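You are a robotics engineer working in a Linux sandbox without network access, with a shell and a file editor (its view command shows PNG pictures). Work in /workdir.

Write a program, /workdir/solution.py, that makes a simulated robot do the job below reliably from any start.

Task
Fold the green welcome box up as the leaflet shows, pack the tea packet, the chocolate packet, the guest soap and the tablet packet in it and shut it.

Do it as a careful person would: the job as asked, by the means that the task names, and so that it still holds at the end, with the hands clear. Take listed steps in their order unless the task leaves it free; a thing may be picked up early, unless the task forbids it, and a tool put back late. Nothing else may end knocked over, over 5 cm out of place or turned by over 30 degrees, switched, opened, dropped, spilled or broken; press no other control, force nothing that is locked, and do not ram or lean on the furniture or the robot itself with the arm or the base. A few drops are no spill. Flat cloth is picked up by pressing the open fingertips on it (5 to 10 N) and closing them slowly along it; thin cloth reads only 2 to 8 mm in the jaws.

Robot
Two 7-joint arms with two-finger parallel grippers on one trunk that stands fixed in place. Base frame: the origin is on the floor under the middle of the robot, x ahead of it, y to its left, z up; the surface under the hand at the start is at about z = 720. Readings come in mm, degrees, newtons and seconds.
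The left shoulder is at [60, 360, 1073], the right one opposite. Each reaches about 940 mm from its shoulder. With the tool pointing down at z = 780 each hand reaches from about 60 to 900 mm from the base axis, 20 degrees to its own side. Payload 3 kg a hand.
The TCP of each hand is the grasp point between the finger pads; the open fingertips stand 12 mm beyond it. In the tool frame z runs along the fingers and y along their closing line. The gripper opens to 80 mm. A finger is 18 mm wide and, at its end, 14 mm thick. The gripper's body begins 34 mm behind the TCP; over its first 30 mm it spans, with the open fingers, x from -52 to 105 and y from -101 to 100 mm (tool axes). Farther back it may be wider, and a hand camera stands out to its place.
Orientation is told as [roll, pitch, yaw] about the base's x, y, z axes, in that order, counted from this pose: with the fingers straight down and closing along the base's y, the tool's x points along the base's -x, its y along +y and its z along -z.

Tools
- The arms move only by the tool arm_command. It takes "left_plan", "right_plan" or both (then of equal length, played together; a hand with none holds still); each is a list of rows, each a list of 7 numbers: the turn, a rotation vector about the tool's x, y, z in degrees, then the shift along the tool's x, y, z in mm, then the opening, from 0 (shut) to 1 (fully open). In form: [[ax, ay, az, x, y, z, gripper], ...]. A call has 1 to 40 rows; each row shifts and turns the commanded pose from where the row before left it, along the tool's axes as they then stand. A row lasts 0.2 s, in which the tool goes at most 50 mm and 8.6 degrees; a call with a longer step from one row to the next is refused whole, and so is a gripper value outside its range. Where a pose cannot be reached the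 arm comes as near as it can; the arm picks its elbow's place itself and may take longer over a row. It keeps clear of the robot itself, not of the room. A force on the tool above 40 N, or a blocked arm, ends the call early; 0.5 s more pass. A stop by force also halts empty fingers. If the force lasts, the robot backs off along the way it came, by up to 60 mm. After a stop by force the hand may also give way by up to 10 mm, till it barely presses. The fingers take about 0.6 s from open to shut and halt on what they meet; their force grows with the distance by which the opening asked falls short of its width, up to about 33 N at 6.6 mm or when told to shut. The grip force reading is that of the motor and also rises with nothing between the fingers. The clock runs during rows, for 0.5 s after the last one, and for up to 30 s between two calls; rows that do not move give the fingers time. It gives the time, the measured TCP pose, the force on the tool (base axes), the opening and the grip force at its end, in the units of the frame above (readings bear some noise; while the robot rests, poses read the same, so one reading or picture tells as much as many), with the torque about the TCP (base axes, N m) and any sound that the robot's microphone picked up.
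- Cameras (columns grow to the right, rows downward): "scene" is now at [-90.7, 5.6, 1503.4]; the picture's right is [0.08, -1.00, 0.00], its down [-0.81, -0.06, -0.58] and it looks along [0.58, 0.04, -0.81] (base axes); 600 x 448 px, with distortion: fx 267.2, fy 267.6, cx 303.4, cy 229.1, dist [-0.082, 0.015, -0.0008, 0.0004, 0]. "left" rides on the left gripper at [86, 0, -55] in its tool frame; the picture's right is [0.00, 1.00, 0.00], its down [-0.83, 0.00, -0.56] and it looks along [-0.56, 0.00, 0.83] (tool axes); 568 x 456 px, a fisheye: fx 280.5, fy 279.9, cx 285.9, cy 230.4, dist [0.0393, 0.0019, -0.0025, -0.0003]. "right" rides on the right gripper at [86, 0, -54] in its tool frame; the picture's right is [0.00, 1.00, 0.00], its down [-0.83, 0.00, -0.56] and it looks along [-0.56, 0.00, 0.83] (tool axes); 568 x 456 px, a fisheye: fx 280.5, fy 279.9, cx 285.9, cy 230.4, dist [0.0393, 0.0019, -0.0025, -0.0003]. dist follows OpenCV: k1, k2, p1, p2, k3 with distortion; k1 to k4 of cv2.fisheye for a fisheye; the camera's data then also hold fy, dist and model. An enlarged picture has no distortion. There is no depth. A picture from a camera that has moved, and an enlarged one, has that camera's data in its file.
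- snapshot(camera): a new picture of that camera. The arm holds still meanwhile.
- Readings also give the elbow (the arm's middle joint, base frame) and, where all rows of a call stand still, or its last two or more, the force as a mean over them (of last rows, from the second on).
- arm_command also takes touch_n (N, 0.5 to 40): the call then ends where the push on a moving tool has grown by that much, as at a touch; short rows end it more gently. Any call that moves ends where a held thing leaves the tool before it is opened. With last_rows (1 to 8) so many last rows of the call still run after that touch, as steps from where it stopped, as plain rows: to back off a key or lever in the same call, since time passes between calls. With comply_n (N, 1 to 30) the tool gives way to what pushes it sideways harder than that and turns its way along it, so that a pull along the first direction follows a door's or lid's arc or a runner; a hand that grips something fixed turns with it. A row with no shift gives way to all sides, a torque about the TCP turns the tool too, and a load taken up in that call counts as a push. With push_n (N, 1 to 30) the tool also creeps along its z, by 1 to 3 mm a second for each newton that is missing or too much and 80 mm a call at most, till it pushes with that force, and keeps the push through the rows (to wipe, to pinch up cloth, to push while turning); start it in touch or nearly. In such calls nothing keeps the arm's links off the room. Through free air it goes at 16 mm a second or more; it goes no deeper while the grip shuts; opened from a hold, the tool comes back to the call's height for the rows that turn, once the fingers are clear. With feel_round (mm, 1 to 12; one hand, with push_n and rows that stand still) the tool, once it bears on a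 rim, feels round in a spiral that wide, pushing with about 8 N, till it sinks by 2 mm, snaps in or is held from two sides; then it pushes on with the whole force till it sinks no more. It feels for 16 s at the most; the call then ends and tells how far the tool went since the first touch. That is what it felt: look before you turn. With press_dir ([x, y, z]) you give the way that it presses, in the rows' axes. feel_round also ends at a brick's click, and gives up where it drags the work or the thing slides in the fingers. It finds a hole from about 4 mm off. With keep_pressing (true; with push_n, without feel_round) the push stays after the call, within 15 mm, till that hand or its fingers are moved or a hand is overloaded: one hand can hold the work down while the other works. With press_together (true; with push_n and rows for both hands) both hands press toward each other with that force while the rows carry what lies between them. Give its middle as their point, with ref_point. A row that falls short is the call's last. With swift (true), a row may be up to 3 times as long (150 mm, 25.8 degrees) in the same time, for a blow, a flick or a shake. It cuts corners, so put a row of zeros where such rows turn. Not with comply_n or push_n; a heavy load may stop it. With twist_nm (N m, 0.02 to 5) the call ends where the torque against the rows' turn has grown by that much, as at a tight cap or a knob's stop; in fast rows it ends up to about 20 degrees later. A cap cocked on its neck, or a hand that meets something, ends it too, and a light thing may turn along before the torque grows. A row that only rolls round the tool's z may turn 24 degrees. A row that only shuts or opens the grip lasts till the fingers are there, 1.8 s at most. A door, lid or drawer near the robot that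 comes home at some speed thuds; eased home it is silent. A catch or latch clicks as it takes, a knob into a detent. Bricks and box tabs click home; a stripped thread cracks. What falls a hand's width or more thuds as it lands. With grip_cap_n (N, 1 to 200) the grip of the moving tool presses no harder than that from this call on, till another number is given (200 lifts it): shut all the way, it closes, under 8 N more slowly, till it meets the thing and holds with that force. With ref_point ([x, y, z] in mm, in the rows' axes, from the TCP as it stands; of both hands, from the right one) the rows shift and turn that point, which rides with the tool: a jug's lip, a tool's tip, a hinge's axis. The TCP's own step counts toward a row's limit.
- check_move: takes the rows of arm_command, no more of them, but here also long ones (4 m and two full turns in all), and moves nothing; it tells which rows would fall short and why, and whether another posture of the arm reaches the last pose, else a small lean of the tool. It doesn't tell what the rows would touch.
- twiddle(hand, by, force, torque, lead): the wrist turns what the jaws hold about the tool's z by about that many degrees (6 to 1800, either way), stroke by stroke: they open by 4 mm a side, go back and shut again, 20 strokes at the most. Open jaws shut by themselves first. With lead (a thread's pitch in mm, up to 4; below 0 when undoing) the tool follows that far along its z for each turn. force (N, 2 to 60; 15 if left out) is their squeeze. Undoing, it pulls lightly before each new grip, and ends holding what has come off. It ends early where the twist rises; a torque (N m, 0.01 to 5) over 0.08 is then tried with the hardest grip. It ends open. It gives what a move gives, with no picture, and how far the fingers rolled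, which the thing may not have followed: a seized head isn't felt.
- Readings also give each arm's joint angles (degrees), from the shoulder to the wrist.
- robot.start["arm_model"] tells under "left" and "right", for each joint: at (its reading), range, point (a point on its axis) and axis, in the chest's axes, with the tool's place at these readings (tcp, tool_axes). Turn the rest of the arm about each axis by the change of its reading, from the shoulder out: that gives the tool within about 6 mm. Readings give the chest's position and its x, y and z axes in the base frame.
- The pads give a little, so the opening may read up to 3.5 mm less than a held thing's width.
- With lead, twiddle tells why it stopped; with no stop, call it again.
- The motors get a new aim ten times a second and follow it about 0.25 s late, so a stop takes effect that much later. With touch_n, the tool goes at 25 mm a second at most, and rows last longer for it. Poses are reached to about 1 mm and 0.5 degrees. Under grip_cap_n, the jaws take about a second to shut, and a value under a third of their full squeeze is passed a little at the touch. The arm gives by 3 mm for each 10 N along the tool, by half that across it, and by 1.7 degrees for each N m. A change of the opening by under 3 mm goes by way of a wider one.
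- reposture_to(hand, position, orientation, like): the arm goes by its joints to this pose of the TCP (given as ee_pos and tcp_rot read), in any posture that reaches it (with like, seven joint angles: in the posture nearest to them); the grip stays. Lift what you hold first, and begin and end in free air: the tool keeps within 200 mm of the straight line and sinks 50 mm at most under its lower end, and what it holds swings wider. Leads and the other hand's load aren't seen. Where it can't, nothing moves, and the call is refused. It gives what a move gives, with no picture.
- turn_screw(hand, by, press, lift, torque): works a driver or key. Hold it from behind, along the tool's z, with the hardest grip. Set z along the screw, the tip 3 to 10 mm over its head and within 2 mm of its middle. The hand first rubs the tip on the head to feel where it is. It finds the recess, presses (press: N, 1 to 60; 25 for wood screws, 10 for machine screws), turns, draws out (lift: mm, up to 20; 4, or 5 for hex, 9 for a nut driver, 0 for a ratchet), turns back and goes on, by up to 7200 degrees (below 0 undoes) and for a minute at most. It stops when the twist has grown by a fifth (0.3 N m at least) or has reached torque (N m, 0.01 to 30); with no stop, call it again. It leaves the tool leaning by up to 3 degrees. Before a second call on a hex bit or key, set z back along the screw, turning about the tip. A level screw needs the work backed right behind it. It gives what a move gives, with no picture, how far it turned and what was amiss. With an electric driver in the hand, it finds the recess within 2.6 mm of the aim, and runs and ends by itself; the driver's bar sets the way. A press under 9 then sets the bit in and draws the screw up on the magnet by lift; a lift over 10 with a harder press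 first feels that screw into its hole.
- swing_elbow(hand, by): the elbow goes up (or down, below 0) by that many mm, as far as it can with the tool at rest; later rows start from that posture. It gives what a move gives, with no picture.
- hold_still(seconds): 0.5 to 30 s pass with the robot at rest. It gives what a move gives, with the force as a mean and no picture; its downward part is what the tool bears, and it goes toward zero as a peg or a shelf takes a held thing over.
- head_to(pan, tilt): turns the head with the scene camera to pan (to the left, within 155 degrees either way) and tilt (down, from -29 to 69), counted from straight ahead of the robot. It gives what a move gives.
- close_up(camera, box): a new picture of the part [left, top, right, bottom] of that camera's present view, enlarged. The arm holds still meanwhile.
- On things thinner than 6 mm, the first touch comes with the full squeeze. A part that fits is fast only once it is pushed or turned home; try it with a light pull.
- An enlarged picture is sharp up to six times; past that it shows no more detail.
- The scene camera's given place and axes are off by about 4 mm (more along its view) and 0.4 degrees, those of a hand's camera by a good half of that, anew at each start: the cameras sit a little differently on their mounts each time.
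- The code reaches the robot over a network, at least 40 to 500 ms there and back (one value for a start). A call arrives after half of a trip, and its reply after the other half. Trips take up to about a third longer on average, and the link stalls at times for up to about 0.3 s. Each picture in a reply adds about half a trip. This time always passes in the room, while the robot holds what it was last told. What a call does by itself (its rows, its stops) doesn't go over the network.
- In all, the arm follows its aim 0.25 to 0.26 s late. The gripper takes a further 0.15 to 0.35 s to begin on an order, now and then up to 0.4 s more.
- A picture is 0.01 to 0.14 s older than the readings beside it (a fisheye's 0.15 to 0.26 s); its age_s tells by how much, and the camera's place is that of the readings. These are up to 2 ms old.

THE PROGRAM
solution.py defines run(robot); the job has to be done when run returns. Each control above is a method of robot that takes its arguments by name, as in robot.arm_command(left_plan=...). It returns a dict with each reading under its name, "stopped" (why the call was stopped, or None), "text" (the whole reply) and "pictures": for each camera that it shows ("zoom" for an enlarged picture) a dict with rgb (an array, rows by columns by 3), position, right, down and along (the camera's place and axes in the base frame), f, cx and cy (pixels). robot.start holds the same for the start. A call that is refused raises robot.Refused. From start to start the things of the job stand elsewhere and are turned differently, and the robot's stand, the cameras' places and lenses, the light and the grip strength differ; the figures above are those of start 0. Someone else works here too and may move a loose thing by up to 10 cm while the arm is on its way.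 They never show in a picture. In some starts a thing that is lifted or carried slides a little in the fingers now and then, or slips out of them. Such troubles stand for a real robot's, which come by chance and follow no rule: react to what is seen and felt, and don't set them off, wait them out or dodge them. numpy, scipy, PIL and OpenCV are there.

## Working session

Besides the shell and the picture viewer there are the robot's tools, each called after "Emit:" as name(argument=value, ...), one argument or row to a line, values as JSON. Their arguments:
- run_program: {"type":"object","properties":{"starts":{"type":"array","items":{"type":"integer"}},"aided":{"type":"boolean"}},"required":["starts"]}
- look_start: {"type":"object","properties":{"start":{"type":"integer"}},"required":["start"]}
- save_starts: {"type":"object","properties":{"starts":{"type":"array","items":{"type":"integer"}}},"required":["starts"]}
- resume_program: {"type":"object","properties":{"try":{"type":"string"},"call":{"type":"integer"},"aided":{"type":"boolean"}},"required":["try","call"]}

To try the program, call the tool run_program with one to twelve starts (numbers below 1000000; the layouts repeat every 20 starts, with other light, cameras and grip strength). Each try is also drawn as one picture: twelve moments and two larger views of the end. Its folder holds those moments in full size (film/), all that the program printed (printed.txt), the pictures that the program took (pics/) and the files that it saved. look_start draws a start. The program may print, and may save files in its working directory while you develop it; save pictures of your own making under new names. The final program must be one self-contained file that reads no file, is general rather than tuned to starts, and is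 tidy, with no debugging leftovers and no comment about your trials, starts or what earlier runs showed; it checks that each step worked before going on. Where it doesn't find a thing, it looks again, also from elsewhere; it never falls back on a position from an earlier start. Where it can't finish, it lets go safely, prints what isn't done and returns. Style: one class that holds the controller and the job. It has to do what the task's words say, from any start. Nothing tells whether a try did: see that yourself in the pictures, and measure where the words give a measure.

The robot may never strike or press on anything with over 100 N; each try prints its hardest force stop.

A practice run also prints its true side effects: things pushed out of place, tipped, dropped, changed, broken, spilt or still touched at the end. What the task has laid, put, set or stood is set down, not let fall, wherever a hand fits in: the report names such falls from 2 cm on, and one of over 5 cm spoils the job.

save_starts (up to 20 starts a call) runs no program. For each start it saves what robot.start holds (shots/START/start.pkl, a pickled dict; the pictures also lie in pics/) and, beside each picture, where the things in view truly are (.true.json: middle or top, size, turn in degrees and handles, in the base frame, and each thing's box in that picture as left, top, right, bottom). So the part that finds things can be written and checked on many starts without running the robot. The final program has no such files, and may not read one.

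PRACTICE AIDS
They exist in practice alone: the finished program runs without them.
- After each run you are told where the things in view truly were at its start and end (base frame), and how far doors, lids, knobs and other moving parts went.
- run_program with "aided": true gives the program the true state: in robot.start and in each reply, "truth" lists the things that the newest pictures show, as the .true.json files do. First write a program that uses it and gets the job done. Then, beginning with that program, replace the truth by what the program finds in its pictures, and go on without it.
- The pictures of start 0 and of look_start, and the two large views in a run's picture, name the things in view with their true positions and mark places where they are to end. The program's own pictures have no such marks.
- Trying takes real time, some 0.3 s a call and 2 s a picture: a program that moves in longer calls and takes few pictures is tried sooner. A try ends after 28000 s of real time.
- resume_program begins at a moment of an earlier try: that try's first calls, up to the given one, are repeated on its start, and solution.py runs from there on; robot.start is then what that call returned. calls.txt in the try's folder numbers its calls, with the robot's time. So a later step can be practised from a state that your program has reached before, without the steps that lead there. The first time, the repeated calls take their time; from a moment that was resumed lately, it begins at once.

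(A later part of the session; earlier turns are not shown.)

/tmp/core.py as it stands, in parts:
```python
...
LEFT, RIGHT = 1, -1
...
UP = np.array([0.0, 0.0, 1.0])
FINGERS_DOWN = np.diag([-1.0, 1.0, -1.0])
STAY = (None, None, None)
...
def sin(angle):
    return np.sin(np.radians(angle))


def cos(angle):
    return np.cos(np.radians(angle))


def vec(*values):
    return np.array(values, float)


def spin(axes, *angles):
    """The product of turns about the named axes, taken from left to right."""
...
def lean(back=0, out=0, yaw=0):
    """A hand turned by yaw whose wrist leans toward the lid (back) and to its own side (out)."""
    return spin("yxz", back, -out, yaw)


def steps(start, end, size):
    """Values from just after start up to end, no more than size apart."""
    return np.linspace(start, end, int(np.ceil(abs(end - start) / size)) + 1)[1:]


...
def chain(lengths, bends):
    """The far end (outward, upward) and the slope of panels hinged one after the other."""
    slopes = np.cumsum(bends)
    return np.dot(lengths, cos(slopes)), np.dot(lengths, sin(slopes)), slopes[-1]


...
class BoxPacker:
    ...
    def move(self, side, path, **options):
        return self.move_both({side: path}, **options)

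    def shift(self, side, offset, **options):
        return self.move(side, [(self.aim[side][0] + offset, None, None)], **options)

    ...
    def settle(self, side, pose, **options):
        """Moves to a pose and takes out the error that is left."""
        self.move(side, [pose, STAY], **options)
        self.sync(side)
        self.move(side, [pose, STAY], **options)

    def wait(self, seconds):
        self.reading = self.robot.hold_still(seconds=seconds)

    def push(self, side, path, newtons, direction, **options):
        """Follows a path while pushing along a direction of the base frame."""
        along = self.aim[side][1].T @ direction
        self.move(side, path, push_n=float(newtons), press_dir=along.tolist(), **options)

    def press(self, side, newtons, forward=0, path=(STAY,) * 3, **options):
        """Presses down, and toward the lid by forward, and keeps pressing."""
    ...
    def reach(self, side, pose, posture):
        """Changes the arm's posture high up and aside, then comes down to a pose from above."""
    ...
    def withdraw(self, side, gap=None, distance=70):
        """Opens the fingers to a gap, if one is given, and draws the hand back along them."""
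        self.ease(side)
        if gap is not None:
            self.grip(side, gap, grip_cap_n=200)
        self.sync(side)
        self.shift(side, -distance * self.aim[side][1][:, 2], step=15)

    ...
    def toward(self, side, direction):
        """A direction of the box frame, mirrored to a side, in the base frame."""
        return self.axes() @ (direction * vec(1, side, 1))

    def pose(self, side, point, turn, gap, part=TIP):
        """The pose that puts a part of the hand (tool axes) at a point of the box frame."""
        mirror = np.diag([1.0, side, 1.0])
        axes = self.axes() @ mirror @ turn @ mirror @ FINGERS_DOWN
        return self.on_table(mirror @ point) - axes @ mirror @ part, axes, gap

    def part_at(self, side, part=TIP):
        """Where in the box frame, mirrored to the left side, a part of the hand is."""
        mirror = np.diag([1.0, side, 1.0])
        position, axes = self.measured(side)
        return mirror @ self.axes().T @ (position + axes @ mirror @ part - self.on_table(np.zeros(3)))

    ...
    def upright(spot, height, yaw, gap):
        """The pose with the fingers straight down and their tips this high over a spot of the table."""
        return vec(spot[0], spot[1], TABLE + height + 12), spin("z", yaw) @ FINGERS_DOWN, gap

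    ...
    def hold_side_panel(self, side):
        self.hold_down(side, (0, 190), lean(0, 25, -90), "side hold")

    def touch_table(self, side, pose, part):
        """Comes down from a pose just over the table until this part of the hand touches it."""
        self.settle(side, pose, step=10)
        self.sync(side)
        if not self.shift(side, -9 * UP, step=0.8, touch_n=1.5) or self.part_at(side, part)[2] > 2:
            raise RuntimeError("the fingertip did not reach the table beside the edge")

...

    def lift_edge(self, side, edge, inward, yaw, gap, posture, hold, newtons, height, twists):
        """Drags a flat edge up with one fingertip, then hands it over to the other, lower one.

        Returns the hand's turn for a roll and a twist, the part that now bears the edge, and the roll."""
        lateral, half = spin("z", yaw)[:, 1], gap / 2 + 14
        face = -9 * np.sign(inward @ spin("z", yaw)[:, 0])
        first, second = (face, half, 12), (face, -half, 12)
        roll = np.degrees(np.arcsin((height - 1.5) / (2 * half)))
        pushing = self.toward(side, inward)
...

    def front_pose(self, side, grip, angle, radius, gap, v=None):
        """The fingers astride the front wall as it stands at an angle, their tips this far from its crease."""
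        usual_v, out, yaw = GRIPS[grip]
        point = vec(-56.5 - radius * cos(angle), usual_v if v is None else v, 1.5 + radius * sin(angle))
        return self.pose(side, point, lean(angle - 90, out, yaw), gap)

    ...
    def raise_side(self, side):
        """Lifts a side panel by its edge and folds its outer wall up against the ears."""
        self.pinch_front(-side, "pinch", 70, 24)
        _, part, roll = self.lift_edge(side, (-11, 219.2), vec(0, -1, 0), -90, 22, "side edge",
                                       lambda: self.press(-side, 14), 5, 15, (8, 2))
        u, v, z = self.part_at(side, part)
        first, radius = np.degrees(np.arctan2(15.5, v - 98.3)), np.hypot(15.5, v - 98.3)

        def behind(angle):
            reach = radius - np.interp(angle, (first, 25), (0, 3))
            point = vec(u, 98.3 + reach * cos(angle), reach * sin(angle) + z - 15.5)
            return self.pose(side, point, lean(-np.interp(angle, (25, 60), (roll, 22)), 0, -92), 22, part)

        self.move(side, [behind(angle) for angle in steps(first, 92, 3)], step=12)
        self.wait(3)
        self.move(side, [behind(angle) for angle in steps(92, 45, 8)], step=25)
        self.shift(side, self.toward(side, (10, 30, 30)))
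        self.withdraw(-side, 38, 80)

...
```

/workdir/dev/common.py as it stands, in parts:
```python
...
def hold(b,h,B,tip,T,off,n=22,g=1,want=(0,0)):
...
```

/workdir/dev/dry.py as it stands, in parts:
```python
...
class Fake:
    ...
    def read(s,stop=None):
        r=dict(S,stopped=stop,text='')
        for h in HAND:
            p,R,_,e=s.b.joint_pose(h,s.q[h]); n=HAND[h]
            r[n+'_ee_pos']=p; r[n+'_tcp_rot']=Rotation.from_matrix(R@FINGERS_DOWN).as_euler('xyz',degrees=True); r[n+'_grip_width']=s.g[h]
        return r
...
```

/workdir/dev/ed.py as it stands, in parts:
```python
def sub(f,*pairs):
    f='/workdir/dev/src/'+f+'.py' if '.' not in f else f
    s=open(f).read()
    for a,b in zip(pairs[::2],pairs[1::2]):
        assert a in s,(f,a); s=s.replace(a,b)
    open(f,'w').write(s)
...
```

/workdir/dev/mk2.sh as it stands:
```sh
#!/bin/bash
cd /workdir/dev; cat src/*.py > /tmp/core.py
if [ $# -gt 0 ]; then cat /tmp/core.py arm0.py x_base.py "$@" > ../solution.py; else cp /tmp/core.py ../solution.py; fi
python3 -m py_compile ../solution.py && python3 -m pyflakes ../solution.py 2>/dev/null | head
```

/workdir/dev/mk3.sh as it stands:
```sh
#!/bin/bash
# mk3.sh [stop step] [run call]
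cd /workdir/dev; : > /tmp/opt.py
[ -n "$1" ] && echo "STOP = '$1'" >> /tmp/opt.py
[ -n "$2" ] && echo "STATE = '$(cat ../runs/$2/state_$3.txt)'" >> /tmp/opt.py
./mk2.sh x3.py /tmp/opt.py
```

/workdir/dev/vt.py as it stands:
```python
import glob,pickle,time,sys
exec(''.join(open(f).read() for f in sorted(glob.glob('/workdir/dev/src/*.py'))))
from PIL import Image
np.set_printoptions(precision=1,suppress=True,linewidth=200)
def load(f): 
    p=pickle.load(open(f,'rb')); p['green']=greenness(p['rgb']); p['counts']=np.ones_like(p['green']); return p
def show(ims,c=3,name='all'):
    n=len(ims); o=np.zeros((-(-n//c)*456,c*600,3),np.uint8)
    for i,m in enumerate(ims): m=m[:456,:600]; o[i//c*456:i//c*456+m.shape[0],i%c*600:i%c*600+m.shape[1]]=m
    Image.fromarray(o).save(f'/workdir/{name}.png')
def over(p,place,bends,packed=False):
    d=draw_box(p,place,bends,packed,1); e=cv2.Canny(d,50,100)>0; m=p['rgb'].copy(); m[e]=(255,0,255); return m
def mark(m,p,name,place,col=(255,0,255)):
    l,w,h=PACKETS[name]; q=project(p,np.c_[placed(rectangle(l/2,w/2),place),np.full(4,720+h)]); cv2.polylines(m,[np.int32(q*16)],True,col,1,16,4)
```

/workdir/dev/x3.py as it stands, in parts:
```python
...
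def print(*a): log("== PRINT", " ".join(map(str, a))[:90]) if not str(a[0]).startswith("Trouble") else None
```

View /workdir/runs/086_start25/film.png

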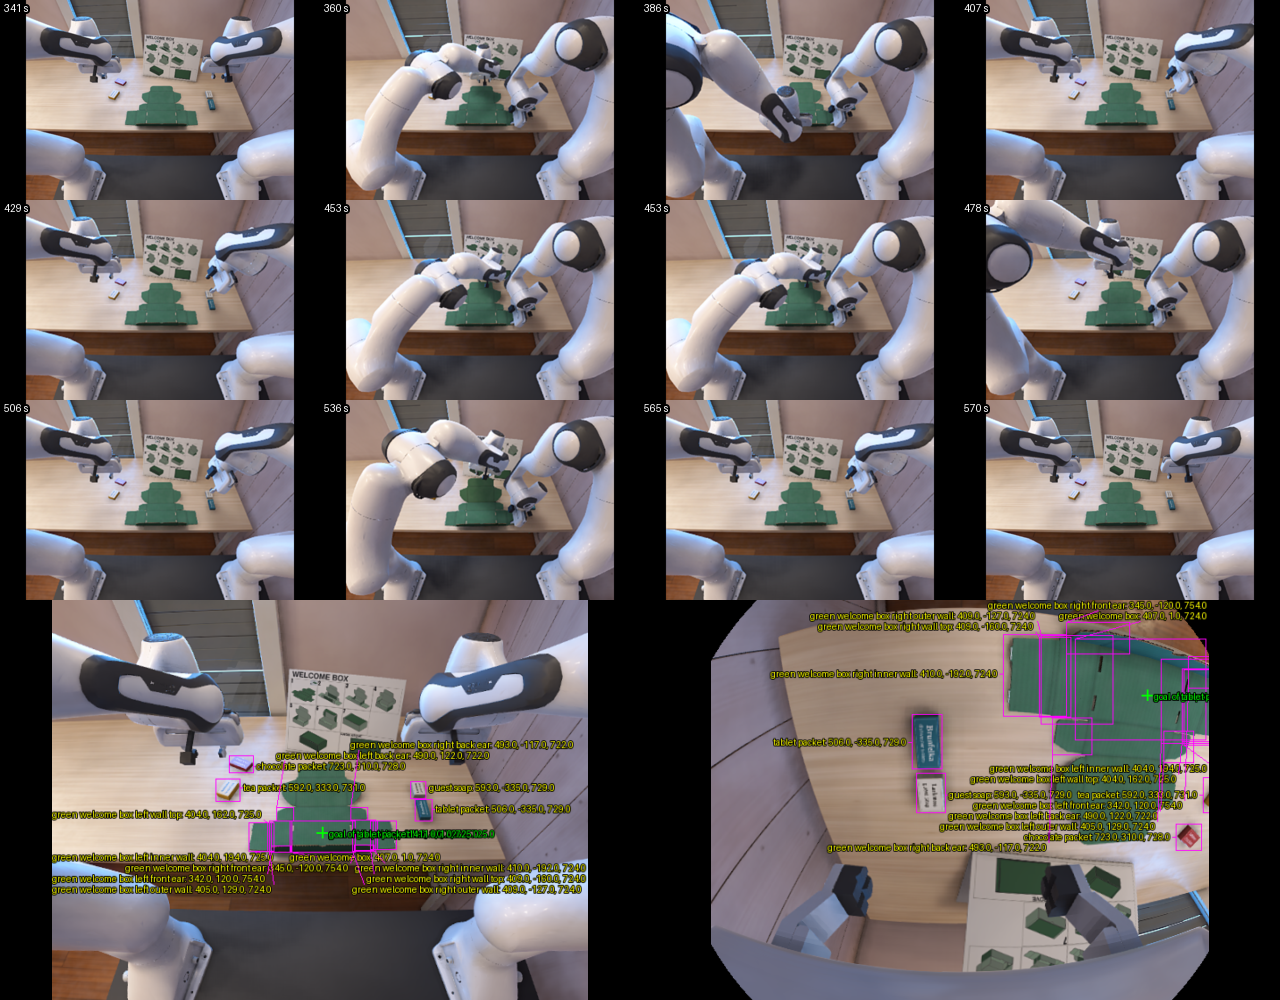

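```bash
cd /workdir/dev; grep -n "def " steps.py common.py | head -60; grep -n "fold_back\|def back" -A32 steps.py | head -120
```

```text
steps.py:4:def fork(B,sg,u,v,z,lu,lv,yaw): return mp(B,sg,(u,v,z),lu,lv,yaw,(0,40,12),1)
steps.py:5:def pinch_pose(B,sg,a,r,g,v=45): return mp(B,sg,(-56.5-r*cos(a),v,1.5+r*sin(a)),a-90,10,-90,g=g)
steps.py:6:def unpress(b,h,dz=10):
steps.py:12:def side_hold(b,B,sg):
steps.py:16:def ears(b,B,sg):
steps.py:23:def front_pinch(b,B,sg,a=70):
steps.py:26:def side_lift(b,B,sg,N=5,h1=15,top=92):
steps.py:34:    def pt(al):
steps.py:43:def swing_front(b,B,sg,a,n=14):
steps.py:46:def wall_pose(B,sg,a,r,g,v=73): return mp(B,sg,(-56.5-r*cos(a),v,1.5+r*sin(a)),a-90,15,90,g=g)
steps.py:47:def wall_pinch(b,B,sg,a=70):
steps.py:53:def release(b,h,g=.45):
steps.py:55:def roll(b,B,sg):
steps.py:65:def roll2(b,B,sg,u=-10):
steps.py:74:def clamp(b,B,sg,n,f,u=-10):
steps.py:81:def brace(b,B,sg,r,v):
steps.py:89:def roll3(b,B,sg):
steps.py:98:def wing_pose(B,sg,e,rho,z=116,lv=62,yaw=-90,w=40,turn=0):
steps.py:103:def roll4(b,B,sg,a0=45,u=-10):
steps.py:109:    def pz(w,z,lv,g): return mp(B,sg,(u,99.8,z),0,lv,0,(0,w/2,12),g)
steps.py:120:def pp(B,sg,r,g,v=62,lv=22): return mp(B,sg,(-56.5,v,1.5+r),0,lv,-90,g=g)
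steps.py:121:def plain_pinch(b,B,sg,r=32,n=14):
steps.py:126:def flap_pose(B,sg,th,r,g,v=63,lv=62,yaw=90): return mp(B,sg,(56.5-r*sin(th),v,170+r*cos(th)),-th,lv,yaw,g=g)
steps.py:127:def lid_pt(phi,th,r): return 56.5-109.5*sin(phi)-r*sin(phi+th)+1.5*cos(phi+th),60.5+109.5*cos(phi)+r*cos(phi+th)+1.5*sin(phi+th)
steps.py:128:def lid_pose(B,sg,phi,th,r,tilt=15,v=0,g=.5):
steps.py:130:def wing(b,B,sg,first=True):
steps.py:138:def flap(b,B,sg,top=95):
steps.py:144:def boxok(b,B):
steps.py:147:def pack(b,B,name,sg,z0):
steps.py:155:def close(b,B,sg):
steps.py:168:def rim_pose(B,sg,z,u=-38,lv=45,turn=30):
steps.py:171:def rim_hold(b,B,sg,n=18):
steps.py:174:def rim_off(b,sg):
steps.py:176:def lid_R(phi): return ry(-phi)
steps.py:177:def lid_xyz(phi,l,s,v): return A(56.5-l*sin(phi)-s*cos(phi),v,60.5+l*cos(phi)-s*sin(phi))
steps.py:178:def corner_pose(B,sg,phi,l,v=85.5,s=17,w=30,dl=30,lv=62):
steps.py:181:def boxnow(b):
steps.py:183:def guide(b,B,end=62):
steps.py:196:def mid_pose(B,sg,r,w,gap): return mp(B,sg,(-55+gap,38,1.5+r),0,0,-90,(0,w/2,12),w/80)
steps.py:197:def mid_pinch(b,B,sg,n=12):
steps.py:202:def mid_off(b,B,sg):
steps.py:206:def clamp_pose(B,sg,phi,l,v=84,s=3,dl=-4,lv=55):
steps.py:209:def guide2(b,B,end=70):
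steps.py:222:def stop_pose(B,sg,u,z,lv=15,lu=30): return B.pose((u,0*sg,z),B.R@rx(-sg*lv)@ry(lu)@rz(180)@R0,(-9,0,12))+(1,)
steps.py:223:def backstop(b,B,sg):
steps.py:226:def tuck(b,B,sg,f0,t0):
steps.py:237:def tuck_R(B,sg,tw,lv=24): return B.R@rz(sg*tw)@rx(-sg*lv)@ry(-np.interp(tw,[13,29],[7,0]))@R0
steps.py:238:def tuck_pose(B,sg,phi,th,r=31,tw=13):
steps.py:241:def top_pose(B,sg,phi,tw,dz=0):
steps.py:243:def tuck2(b,B,sg,f0,t0):
common.py:5:def steps(a,b,d): return np.linspace(a,b,int(np.ceil(abs(b-a)/d))+1)[1:]
common.py:6:def hold(b,h,B,tip,T,off,n=22,g=1,want=(0,0)):
common.py:15:def joints(b): print('   J',b.last['left_joint angles'],b.last['right_joint angles'])
common.py:16:def rowsfor(start,poses):
common.py:22:def check(b,paths):
common.py:24:def press(b,h,B,n=22,want=(-4,0)):
common.py:28:def Rv(ax,a): return Rot.from_rotvec(np.radians(a)*np.array(ax,float)).as_matrix()
common.py:29:def edge_lift(b,P,B,e,n,T0,side,N,h1,path,between=None,W=44,bias=2.5,end=-2):
common.py:34:    def R(roll,yaw): return Rv(np.cross(t,n),yaw)@Rv(np.cross(t,up),roll)@Rv(np.cross(up,n),1)@T0
common.py:35:    def pose(c,p,roll,yaw): Q=R(roll,yaw); return (p-Q@c,Q,g)
223:def backstop(b,B,sg):
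224-    h=HAND[sg]; b.go(h,g=1); repost(b,h,stop_pose(B,sg,85,130),[-13,50,48,99,-8,64,-142])
225-    b.move({h:[stop_pose(B,sg,66,44),S]},v=20); b.sync(h); b.move({h:[stop_pose(B,sg,58.5,44),S]},v=4); b.angles()
226-def tuck(b,B,sg,f0,t0):
227-    h=HAND[sg]; Lp=lambda *w,**k:lid_pose(B,sg,*w,v=22,g=.3,**k); b.go(h,g=.3)
228-    p=Lp(f0,t0,42); repost(b,h,(p[0]+A(0,0,30),p[1]),[42,5,2,147,-32,20,74])
229-    b.move({h:[p]},v=10)
230-    for W in ([(46,52,42),(50,65,42)],[(53,80,42)],[(55,92,41),(56,102,40)],[(58,112,39)],[(62,113,38)],[(66,112,38)]):
231-        r=b.move({h:[Lp(*w) for w in W]+[S]},v=6,log=str(W[-1])); b.angles()
232-        if r['stopped'] or abs(b.truth['lid']['now']-W[-1][0])>12: return False
233-    E=lambda u,z,t:mp(B,sg,(u,22,z),-t,0,0,(-9,0,12),.3)
234-    for w in ((-52,62,5),(-61,60,3),(-62,45,0),(-62,30,0),(-62,19,0)):
235-        r=b.move({h:[E(*w),S]},v=6,log=str(w)); b.angles()
236-    b.note(b.r.hold_still(seconds=3)); b.by(h,[-10,0,80],v=15); b.angles(); b.note(b.r.hold_still(seconds=5)); b.angles()
237-def tuck_R(B,sg,tw,lv=24): return B.R@rz(sg*tw)@rx(-sg*lv)@ry(-np.interp(tw,[13,29],[7,0]))@R0
238-def tuck_pose(B,sg,phi,th,r=31,tw=13):
239-    R=tuck_R(B,sg,tw); u,z=lid_pt(phi,th,r); n=B.R@A(cos(phi+th),0,sin(phi+th)); p,_=B.pose((u,25*sg,z),R,(-9,40*sg,12))
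240-    return p+n*max(0,-14*sg*(R[:,1]@n)),R,1
241-def top_pose(B,sg,phi,tw,dz=0):
242-    return B.pose((59.5-109.5*sin(phi),-45*sg,62+109.5*cos(phi)+dz),tuck_R(B,sg,tw),(0,-40*sg,12))+(1,)
243-def tuck2(b,B,sg,f0,t0):
244-    h=HAND[sg]; Lp=lambda *w:tuck_pose(B,sg,*w); b.go(h,g=1)
245-    p=Lp(f0,t0); repost(b,h,(p[0]+A(0,0,30),p[1]),TK)
246-    b.move({h:[p]},v=10)
247-    for W in ([(46,52),(50,65)],[(53,80)],[(55,92),(56,104)],[(58,114)],[(63,116)],[(69,114)]):
248-        r=b.move({h:[Lp(*w) for w in W]+[S]},v=6,log=str(W[-1])); b.angles()
249-        if r['stopped'] or abs(b.truth['lid']['now']-W[-1][0])>12: return False
250-    for w in ((69,21),(70,29),(76,29),(83,29),(90,29),(90,29,-4)):
251-        r=b.move({h:[top_pose(B,sg,*w),S]},v=6,w=4,log=str(w)); b.angles()
252-    b.note(b.r.hold_still(seconds=4)); b.by(h,[-10,0,80],v=15); b.angles(); b.note(b.r.hold_still(seconds=5)); b.angles()
253-TK=[66,8,-14,144,55,7,13]
```

```bash
cd /workdir/dev; for r in 083_start21 083_start23 083_start25 083_start27 084_start25; do echo "# $r"; grep "fold_back l" ../runs/$r/log.txt | head -8 | sed 's/\[ */[/g; s/  */ /g' | cut -c1-130; done; diff <(grep -A26 "def fold_back" ../runs/083_start25/solution.py) <(grep -A26 "def fold_back" ../runs/085_start25/solution.py)
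```

```text
# 083_start21
# 083_start23
151 t339.1 fold_back l[282. -20.6 52. ] F[3. 1. -0.] g59.7 li:6 B(413,1,0,t0)
152 t346.0 fold_back l[102.6 -20.2 213.8] F[-1. -0. 0.] g60.2 left hand out of reach, approached as far as the arm can: row 31 (ro
153 t346.9 fold_back l[102.8 -20. 213.7] F[-0. -0. -0.] g60.2 left hand out of reach, approached as far as the arm can: row 1 (row
155 t355.6 fold_back l[301.9 -19.5 307.1] F[0. 1. 0.] g60.2 left hand out of reach, approached as far as the arm can: row 12 (row 
156 t357.3 fold_back l[301.3 -18.8 314. ] F[-0. -1. -0.] g60.2 left hand out of reach, approached as far as the arm can: row 1 (ro
178 t403.5 fold_back l[274.5 -21.6 52. ] F[1. -1. -0.] g60.1 li:16 B(414,2,0,t0)
179 t410.2 fold_back l[102.6 -21.4 213. ] F[2. -1. 2.] g59.9 left hand out of reach, approached as far as the arm can: row 30 (row
180 t411.1 fold_back l[102.7 -21.4 212.8] F[1. -0. 1.] g59.9 left hand out of reach, approached as far as the arm can: row 1 (row 
# 083_start25
155 t372.3 fold_back l[281.5 -20.3 51.4] F[3. 1. 0.] g60.4 hardest press of base, trunk or arm so far: 45 N li:5 B(406,-1,0,t0)
156 t379.2 fold_back l[106.8 -20.2 212.9] F[0. -0. 1.] g60.4 left hand out of reach, approached as far as the arm can: row 30 (row
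157 t380.2 fold_back l[106.9 -20.2 212.8] F[0. 0. 0.] g60.4 left hand out of reach, approached as far as the arm can: row 1 (row 1
159 t389.4 fold_back l[309.2 -20.9 306.4] F[0. 0. 2.] g60.4 left hand out of reach, approached as far as the arm can: row 12 (row 
160 t390.5 fold_back l[306.7 -20. 314. ] F[-0. 0. 1.] g60.4 left hand out of reach, approached as far as the arm can: row 1 (row 1
182 t437.1 fold_back l[281.7 -20.9 51.9] F[2. 2. 0.] g60.4 hardest press of base, trunk or arm so far: 45 N li:5 B(406,0,1,t0)
183 t444.1 fold_back l[104.2 -20.2 213.7] F[0. 0. -0.] g60.9 left hand out of reach, approached as far as the arm can: row 31 (row
184 t445.2 fold_back l[104.3 -20.1 213.6] F[0. 0. -0.] g60.9 left hand out of reach, approached as far as the arm can: row 1 (row 
# 083_start27
184 t378.0 fold_back l[269.6 -20.7 52.6] F[0. -0. 0.] g60.1 frwa:72 B(407,1,0,t0)
185 t384.6 fold_back l[104.2 -21.1 212.9] F[-0. 0. 1.] g60.1 left hand out of reach, approached as far as the arm can: row 30 (row
186 t385.4 fold_back l[103.8 -21.1 213.2] F[-0. -0. -1.] g60.1 left hand out of reach, approached as far as the arm can: row 1 (ro
188 t394.2 fold_back l[308. -20.9 305.7] F[1. 1. 0.] g60.1 left hand out of reach, approached as far as the arm can: row 12 (row 1
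189 t395.0 fold_back l[306.3 -20.1 313. ] F[-0. 0. 0.] g60.1 left hand out of reach, approached as far as the arm can: row 1 (row 
211 t436.4 fold_back l[280.9 -20.3 51.3] F[3. 2. -0.] g60.0 frwa:72 li:6 B(407,1,1,t0)
212 t443.8 fold_back l[104.8 -19.9 212.6] F[1. -0. 1.] g60.1 left hand out of reach, approached as far as the arm can: row 30 (row
213 t444.8 fold_back l[104.4 -20.6 212.2] F[0. -0. 0.] g60.1 left hand out of reach, approached as far as the arm can: row 1 (row 
# 084_start25
16 t373.3 fold_back l[282.2 -20.1 51.3] F[2. 1. -0.] g60.2 hardest press of base, trunk or arm so far: 45 N li:5 B(407,-1,0,t0)
17 t382.1 fold_back l[-77.9 -16.9 140. ] F[-1. 0. 0.] g60.3 hardest press of base, trunk or arm so far: 45 N frwa:74 B(407,-1,0,t0
18 t383.6 fold_back l[-104.7 -17. 106.5] F[-1. 0. -0.] g60.3 hardest press of base, trunk or arm so far: 45 N frwa:74 B(407,-1,0,t
20 t393.0 fold_back l[155.4 -19.1 190.9] F[1. 0. -1.] g60.3 hardest press of base, trunk or arm so far: 45 N frwa:74 li:6 B(407,-1
21 t394.2 fold_back l[154.9 -20.2 240.9] F[0. 0. 0.] g60.3 hardest press of base, trunk or arm so far: 45 N frwa:74 li:6 B(407,-1,
43 t439.4 fold_back l[277.5 -21. 51.9] F[2. -0. 0.] g60.4 hardest press of base, trunk or arm so far: 45 N li:14 B(407,0,1,t0)
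44 t445.6 fold_back l[65.6 -19.7 201. ] F[1. 0. 0.] g60.4 left hand out of reach, approached as far as the arm can: row 27 (row 27
68 t495.9 fold_back l[263.1 -21.2 51.6] F[0. -0. 0.] g60.4 hardest press of base, trunk or arm so far: 45 N li:10 B(408,0,1,t0)
4c4
<             return chain((59, 109.5, 52.4), (angle, 0.8 * min(angle, 14), 0.2 * min(angle, 14)))
---
>             return chain((59, 109.5, 52.4), (angle, min(angle, 12 + angle / 7), 0.2 * min(angle, 14)))
6c6
<         def under(angle, hinge, overlap_z):
---
>         def behind(angle):
9c9,12
<             return self.pose(LEFT, vec(hinge + u, v, z) - overlap_z * along, turn, 60, part)
---
>             edge = vec(u + np.interp(angle, (3, 8, 60, 80), (hinge, hinge - 1.5, hinge - 1.5, 56.5)),
>                        v + np.interp(angle, (30, 60), (0, 60)), z)
>             hand = turn(np.interp(angle, (35, 60), (roll, -3)), np.interp(angle, (20, 35, 70, 90), (-2, -5, -5, -2)))
>             return self.pose(LEFT, edge - np.interp(angle, (3, 8, 50, 70), (10, 14, 14, 20)) * along, hand, 60, part)
12,13c15
<             return [under(angle, np.interp(angle, (60, 80), (hinge, 56.5)), np.interp(angle, (60, 80), (10, 18)))
<                     for angle in steps(first, last, size)]
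---
>             return [behind(angle) for angle in steps(first, last, size)]
16,24c18,23
<         turn, part, _ = self.lift_edge(LEFT, (277.4, -22), vec(-1, 0, 0), 0, 60, "flap edge",
<                                        lambda: self.press(RIGHT, 27, 2), 2.8, 24, (2.5, -2))
<         u, v, z = self.part_at(LEFT, part)
<         self.push(LEFT, [under(angle, u - far_edge(3.8)[0], far_edge(3.8)[1] - z) for angle in steps(3.8, 10, 1)],
<                   2.3, self.toward(LEFT, (-1, 0, 0)), step=15)
<         u, v, z = self.part_at(LEFT, part)
<         angle = np.interp(z + 10, [far_edge(angle)[1] for angle in range(20)], range(20))
<         hinge = u - far_edge(angle)[0]
<         self.move(LEFT, swing(angle, 35, 2) + swing(35, 139, 4), step=15)
---
>         turn, part, roll = self.lift_edge(LEFT, (277.4, -22), vec(-1, 0, 0), 0, 60, "flap edge",
>                                           lambda: self.press(RIGHT, 27, 2), 2.8, 24, (2.5, -2))
>         u, v, _ = self.part_at(LEFT, part)
>         hinge = u - far_edge(3.4)[0]
>         self.move(LEFT, swing(3.4, 12, 1) + swing(12, 35, 2), step=15)
>         self.move(LEFT, swing(35, 139, 4), step=15)
27a27
>         self.withdraw(RIGHT, distance=30)
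```

```bash
cd /workdir/dev; python3 - <<'E'
from ed import *
between('g_walls','    def lift_edge(','    def front_pose(','''    def lift_edge(self, side, edge, inward, yaw, gap, lead, posture, hold, newtons, height, twists):
        """Drags a flat edge up with one fingertip (lead, +1 or -1), then hands it over to the other, lower one.

        Returns the hand's turn for a roll and a twist, the part that now bears the edge, and the roll."""
        lateral, half = lead * spin("z", yaw)[:, 1], gap / 2 + 14
        face = -9 * np.sign(inward @ spin("z", yaw)[:, 0])
        first, second = (face, lead * half, 12), (face, -lead * half, 12)
        roll = np.degrees(np.arcsin((height - 1.5) / (2 * half)))
        pushing = self.toward(side, inward)

        def turn(rolled, twist):
            turns = Rotation.from_rotvec([twist * np.cross(lateral, inward), rolled * np.cross(lateral, UP),
                                          np.cross(UP, inward)], degrees=True).as_matrix()
            return turns[0] @ turns[1] @ turns[2] @ spin("z", yaw)

        corner = vec(*edge, 0) + half * lateral - 4 * inward
        self.reach(side, self.pose(side, corner + 25 * UP, turn(-1.5, twists[0]), gap, first), posture)
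        self.touch_table(side, self.pose(side, corner + 4 * UP, turn(-1.5, twists[0]), gap, first), first)
        hold()
        self.shift(side, 2 * pushing + 0.3 * UP, step=1)
        self.push(side, [STAY] * 5, newtons, pushing)
        corner = self.part_at(side, first)
        self.push(side, [self.pose(side, corner + share * height * (UP + share * inward / 12),
                                   turn(share * (roll + 1.5) - 1.5, twists[0]), gap, first)
                         for share in steps(0, 1, 0.25)], newtons, pushing, step=3)
        corner, between = self.part_at(side, first), turn(roll, twists[1] + 2)
        other = corner - 2 * lead * half * between @ FINGERS_DOWN[:, 1]
        self.push(side, [self.pose(side, corner, between, gap, first),
                         self.pose(side, other, turn(roll, twists[1]), gap, second)], newtons, pushing, turn=2)
        return turn, second, roll

    def fold_back(self):
        """Raises the back wall with the lid, by the edge of the flap, and bends it well past upright.

        The finger leans under the edge and slides along it, or friction would buckle the lid's crease."""
        lid = self.bends["lid"] if self.bends["lid"] > 9 else 0

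        def far_edge(angle):
            return chain((59, 109.5, 52.4), (angle, lid + 0.85 * min(angle, 14), 0.25 * min(angle, 14)))

        def behind(angle, clearance=0):
            u, z, slope = far_edge(angle)
            tilt = np.interp(angle, (5, 14, 25, 45, 80), (0, 12, 25, 25, 0))
            slope = max(slope, 90 - tilt)
            edge = vec(u + np.interp(angle, (30, 60), (hinge, 56.5)) + clearance,
                       np.interp(angle, (5, 30, 45, 80), (30, -45, -45, 40)), z)
            tip = edge - min(np.interp(angle, (5, 25, 50), (28, 15, 20)), z - 3) * vec(cos(slope), 0, sin(slope))
            hand = spin("z", np.interp(angle, (5, 20), (2, 5))) @ lean(tilt, np.interp(angle, (14, 45), (20, 5)))
            return self.pose(LEFT, tip, hand, 60, (9, 44, 12))

        def swing(first, last, size):
            return [behind(angle) for angle in steps(first, last, size)]

        self.hold_side_panel(RIGHT)
        if lid:
            first, hinge = 0, 56.5
            self.reach(LEFT, behind(0, 16), "flap edge")
            self.settle(LEFT, behind(0, 8))
            self.press(RIGHT, 27, 2)
        else:
            _, part, _ = self.lift_edge(LEFT, (277.4, -8), vec(-1, 0, 0), 0, 60, -1, "flap edge",
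                                        lambda: self.press(RIGHT, 27, 2), 2.8, 32, (2.5, -2))
            first, hinge = 5, self.part_at(LEFT, part)[0] - far_edge(5)[0]
        self.move(LEFT, swing(first, 14, 0.7) + swing(14, 35, 1.5), step=15)
        self.move(LEFT, swing(35, 140, 4), step=15)
        self.wait(5)
        self.move(LEFT, swing(140, 58, 6), step=30)
        self.shift(LEFT, 50 * UP)
        self.withdraw(RIGHT, distance=30)

''')
sub('g_walls','vec(0, -1, 0), -90, 22, "side edge"','vec(0, -1, 0), -90, 22, 1, "side edge"')
E
cat ed.py; python3 - <<'E'
exec(open('/tmp/core.py').read())
inward=vec(-1,0,0); lead=-1; lateral=lead*spin('z',0)[:,1]
def turn(rolled, twist):
    turns = Rotation.from_rotvec([twist * np.cross(lateral, inward), rolled * np.cross(lateral, UP), np.cross(UP, inward)], degrees=True).as_matrix()
    return turns[0] @ turns[1] @ turns[2]
np.set_printoptions(precision=3,suppress=True)
print(turn(20,-2)); print(spin('z',2)@lean(0,20))
print(-9*np.sign(inward@spin('z',0)[:,0]))
E
cat dry.py | head -70
```

```text
def sub(f,*pairs):
    f='/workdir/dev/src/'+f+'.py' if '.' not in f else f
    s=open(f).read()
    for a,b in zip(pairs[::2],pairs[1::2]):
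        assert a in s,(f,a); s=s.replace(a,b)
    open(f,'w').write(s)
def between(f,a,b,new):
    f='/workdir/dev/src/'+f+'.py'; s=open(f).read(); i=s.index(a); j=s.index(b,i) if b else len(s)
    open(f,'w').write(s[:i]+new+s[j:])
[[ 0.999 -0.033 -0.029]
 [ 0.041  0.939  0.341]
 [ 0.016 -0.342  0.94 ]]
[[ 0.999 -0.033 -0.012]
 [ 0.035  0.939  0.342]
 [ 0.    -0.342  0.94 ]]
9.0
from vt import *
S=pickle.load(open('/workdir/shots/0/start.pkl','rb'))
class Fake:
    Refused=ValueError
    def __init__(s): s.start=S; s.q={h:np.radians(S['arm_model'][HAND[h]]['at']) for h in HAND}; s.g={h:80 for h in HAND}; s.new()
    def new(s): s.st={'wr':999,'el':0,'m1':(99,0),'m-1':(99,0),'err':0,'fast':0,'rows':0}
    def read(s,stop=None):
        r=dict(S,stopped=stop,text='')
        for h in HAND:
            p,R,_,e=s.b.joint_pose(h,s.q[h]); n=HAND[h]
            r[n+'_ee_pos']=p; r[n+'_tcp_rot']=Rotation.from_matrix(R@FINGERS_DOWN).as_euler('xyz',degrees=True); r[n+'_grip_width']=s.g[h]
        return r
    def note(s):
        w=[]
        for h in HAND:
            p,R,J,e=s.b.joint_pose(h,s.q[h]); lim=np.array(S['arm_model'][HAND[h]]['range']); q=np.degrees(s.q[h]); m=np.minimum(q-lim[:,0],lim[:,1]-q)
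            s.st['m%d'%h]=min(s.st['m%d'%h],(round(m.min()),int(m.argmin()+1))); s.st['el']=min(s.st['el'],round(e[1])); w.append(p-210*R[:,2])
        s.st['wr']=min(s.st['wr'],round(np.linalg.norm(w[0]-w[1])))
    def arm_command(s,left_plan=None,right_plan=None,touch_n=None,**k):
        pl={h:p for h,p in ((1,left_plan),(-1,right_plan)) if p}; n=len(next(iter(pl.values()))); n=max(1,int(n*0.45)) if touch_n and touch_n<4 else n
        cur={h:s.b.joint_pose(h,s.q[h])[:2] for h in pl}
        for i in range(n):
            for h,rows in pl.items():
                r=np.array(rows[i]); assert np.linalg.norm(r[:3])<=8.6 and np.linalg.norm(r[3:6])<=50 and np.isfinite(r).all()
                p,R=cur[h]; cur[h]=p+R@r[3:6],R@Rotation.from_rotvec(r[:3],degrees=True).as_matrix(); q=s.b.joints_for(h,*cur[h],s.q[h],12)
                s.st['fast']=max(s.st['fast'],round(np.degrees(np.abs(q-s.q[h]).max()))); s.q[h]=q; s.g[h]=r[6]*80
                s.st['err']=max(s.st['err'],round(np.linalg.norm(s.b.joint_pose(h,q)[0]-cur[h][0])))
            s.note(); s.st['rows']+=1
        return s.read('touch' if touch_n and touch_n<4 else None)
    def reposture_to(s,hand,position,orientation,like):
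        h=1 if hand=='left' else -1; s.q[h]=s.b.joints_for(h,np.array(position),spin('zyx',*orientation[::-1])@FINGERS_DOWN,np.radians(like),40); s.note()
        if abs(position[1])<189: print('    staging',hand,np.round(position),np.round(like))
        return s.read()
    def hold_still(s,seconds): return s.read()
if __name__=='__main__':
    f=Fake(); b=f.b=BoxPacker(f); b.place=vec(400,0,0); b.table_edge=260; b.leaflet=vec(760,-80),vec(1,0); b.cleared=True
    b.holds=lambda *a:True; b.held_offset=lambda *a:0
    def pick(name):
        side=1 if name[0] in 'tc' and name[1]!='a' else -1; b.move(side,[b.upright((560,350*side),130,0,80),b.upright((560,350*side),10,0,80)]); return side
    b.pick=pick
    while b.steps_left():
        name,action,exp=b.steps_left()[0]; f.new(); action(); el=round(b.joint_pose(-1,f.q[-1])[3][1]); b.park(1,-1); print(name,el,f.st)
        b.bends.update(exp)
        if name.startswith('roll'): b.locked.add(1 if 'left' in name else -1)
```

```bash
cd /workdir/dev; ./mk3.sh; python3 dry.py 2>&1 | cut -c1-150 | head -5
```

```text
    staging right [ 426.  -20. 1010.] [ -39.   43.   88.  117.  -25.   78. -117.]
lift the front edge -378 {'wr': 230, 'el': -433, 'm1': (14, 4), 'm-1': (26, 4), 'err': 0, 'fast': 9, 'rows': 109}
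fold the front wall -299 {'wr': 261, 'el': -368, 'm1': (0, 1), 'm-1': (13, 4), 'err': 59, 'fast': 31, 'rows': 84}
fold the back wall -299 {'wr': 333, 'el': -368, 'm1': (21, 4), 'm-1': (13, 4), 'err': 0, 'fast': 12, 'rows': 153}
make room -113 {'wr': 431, 'el': -368, 'm1': (26, 4), 'm-1': (9, 1), 'err': 0, 'fast': 10, 'rows': 36}
```

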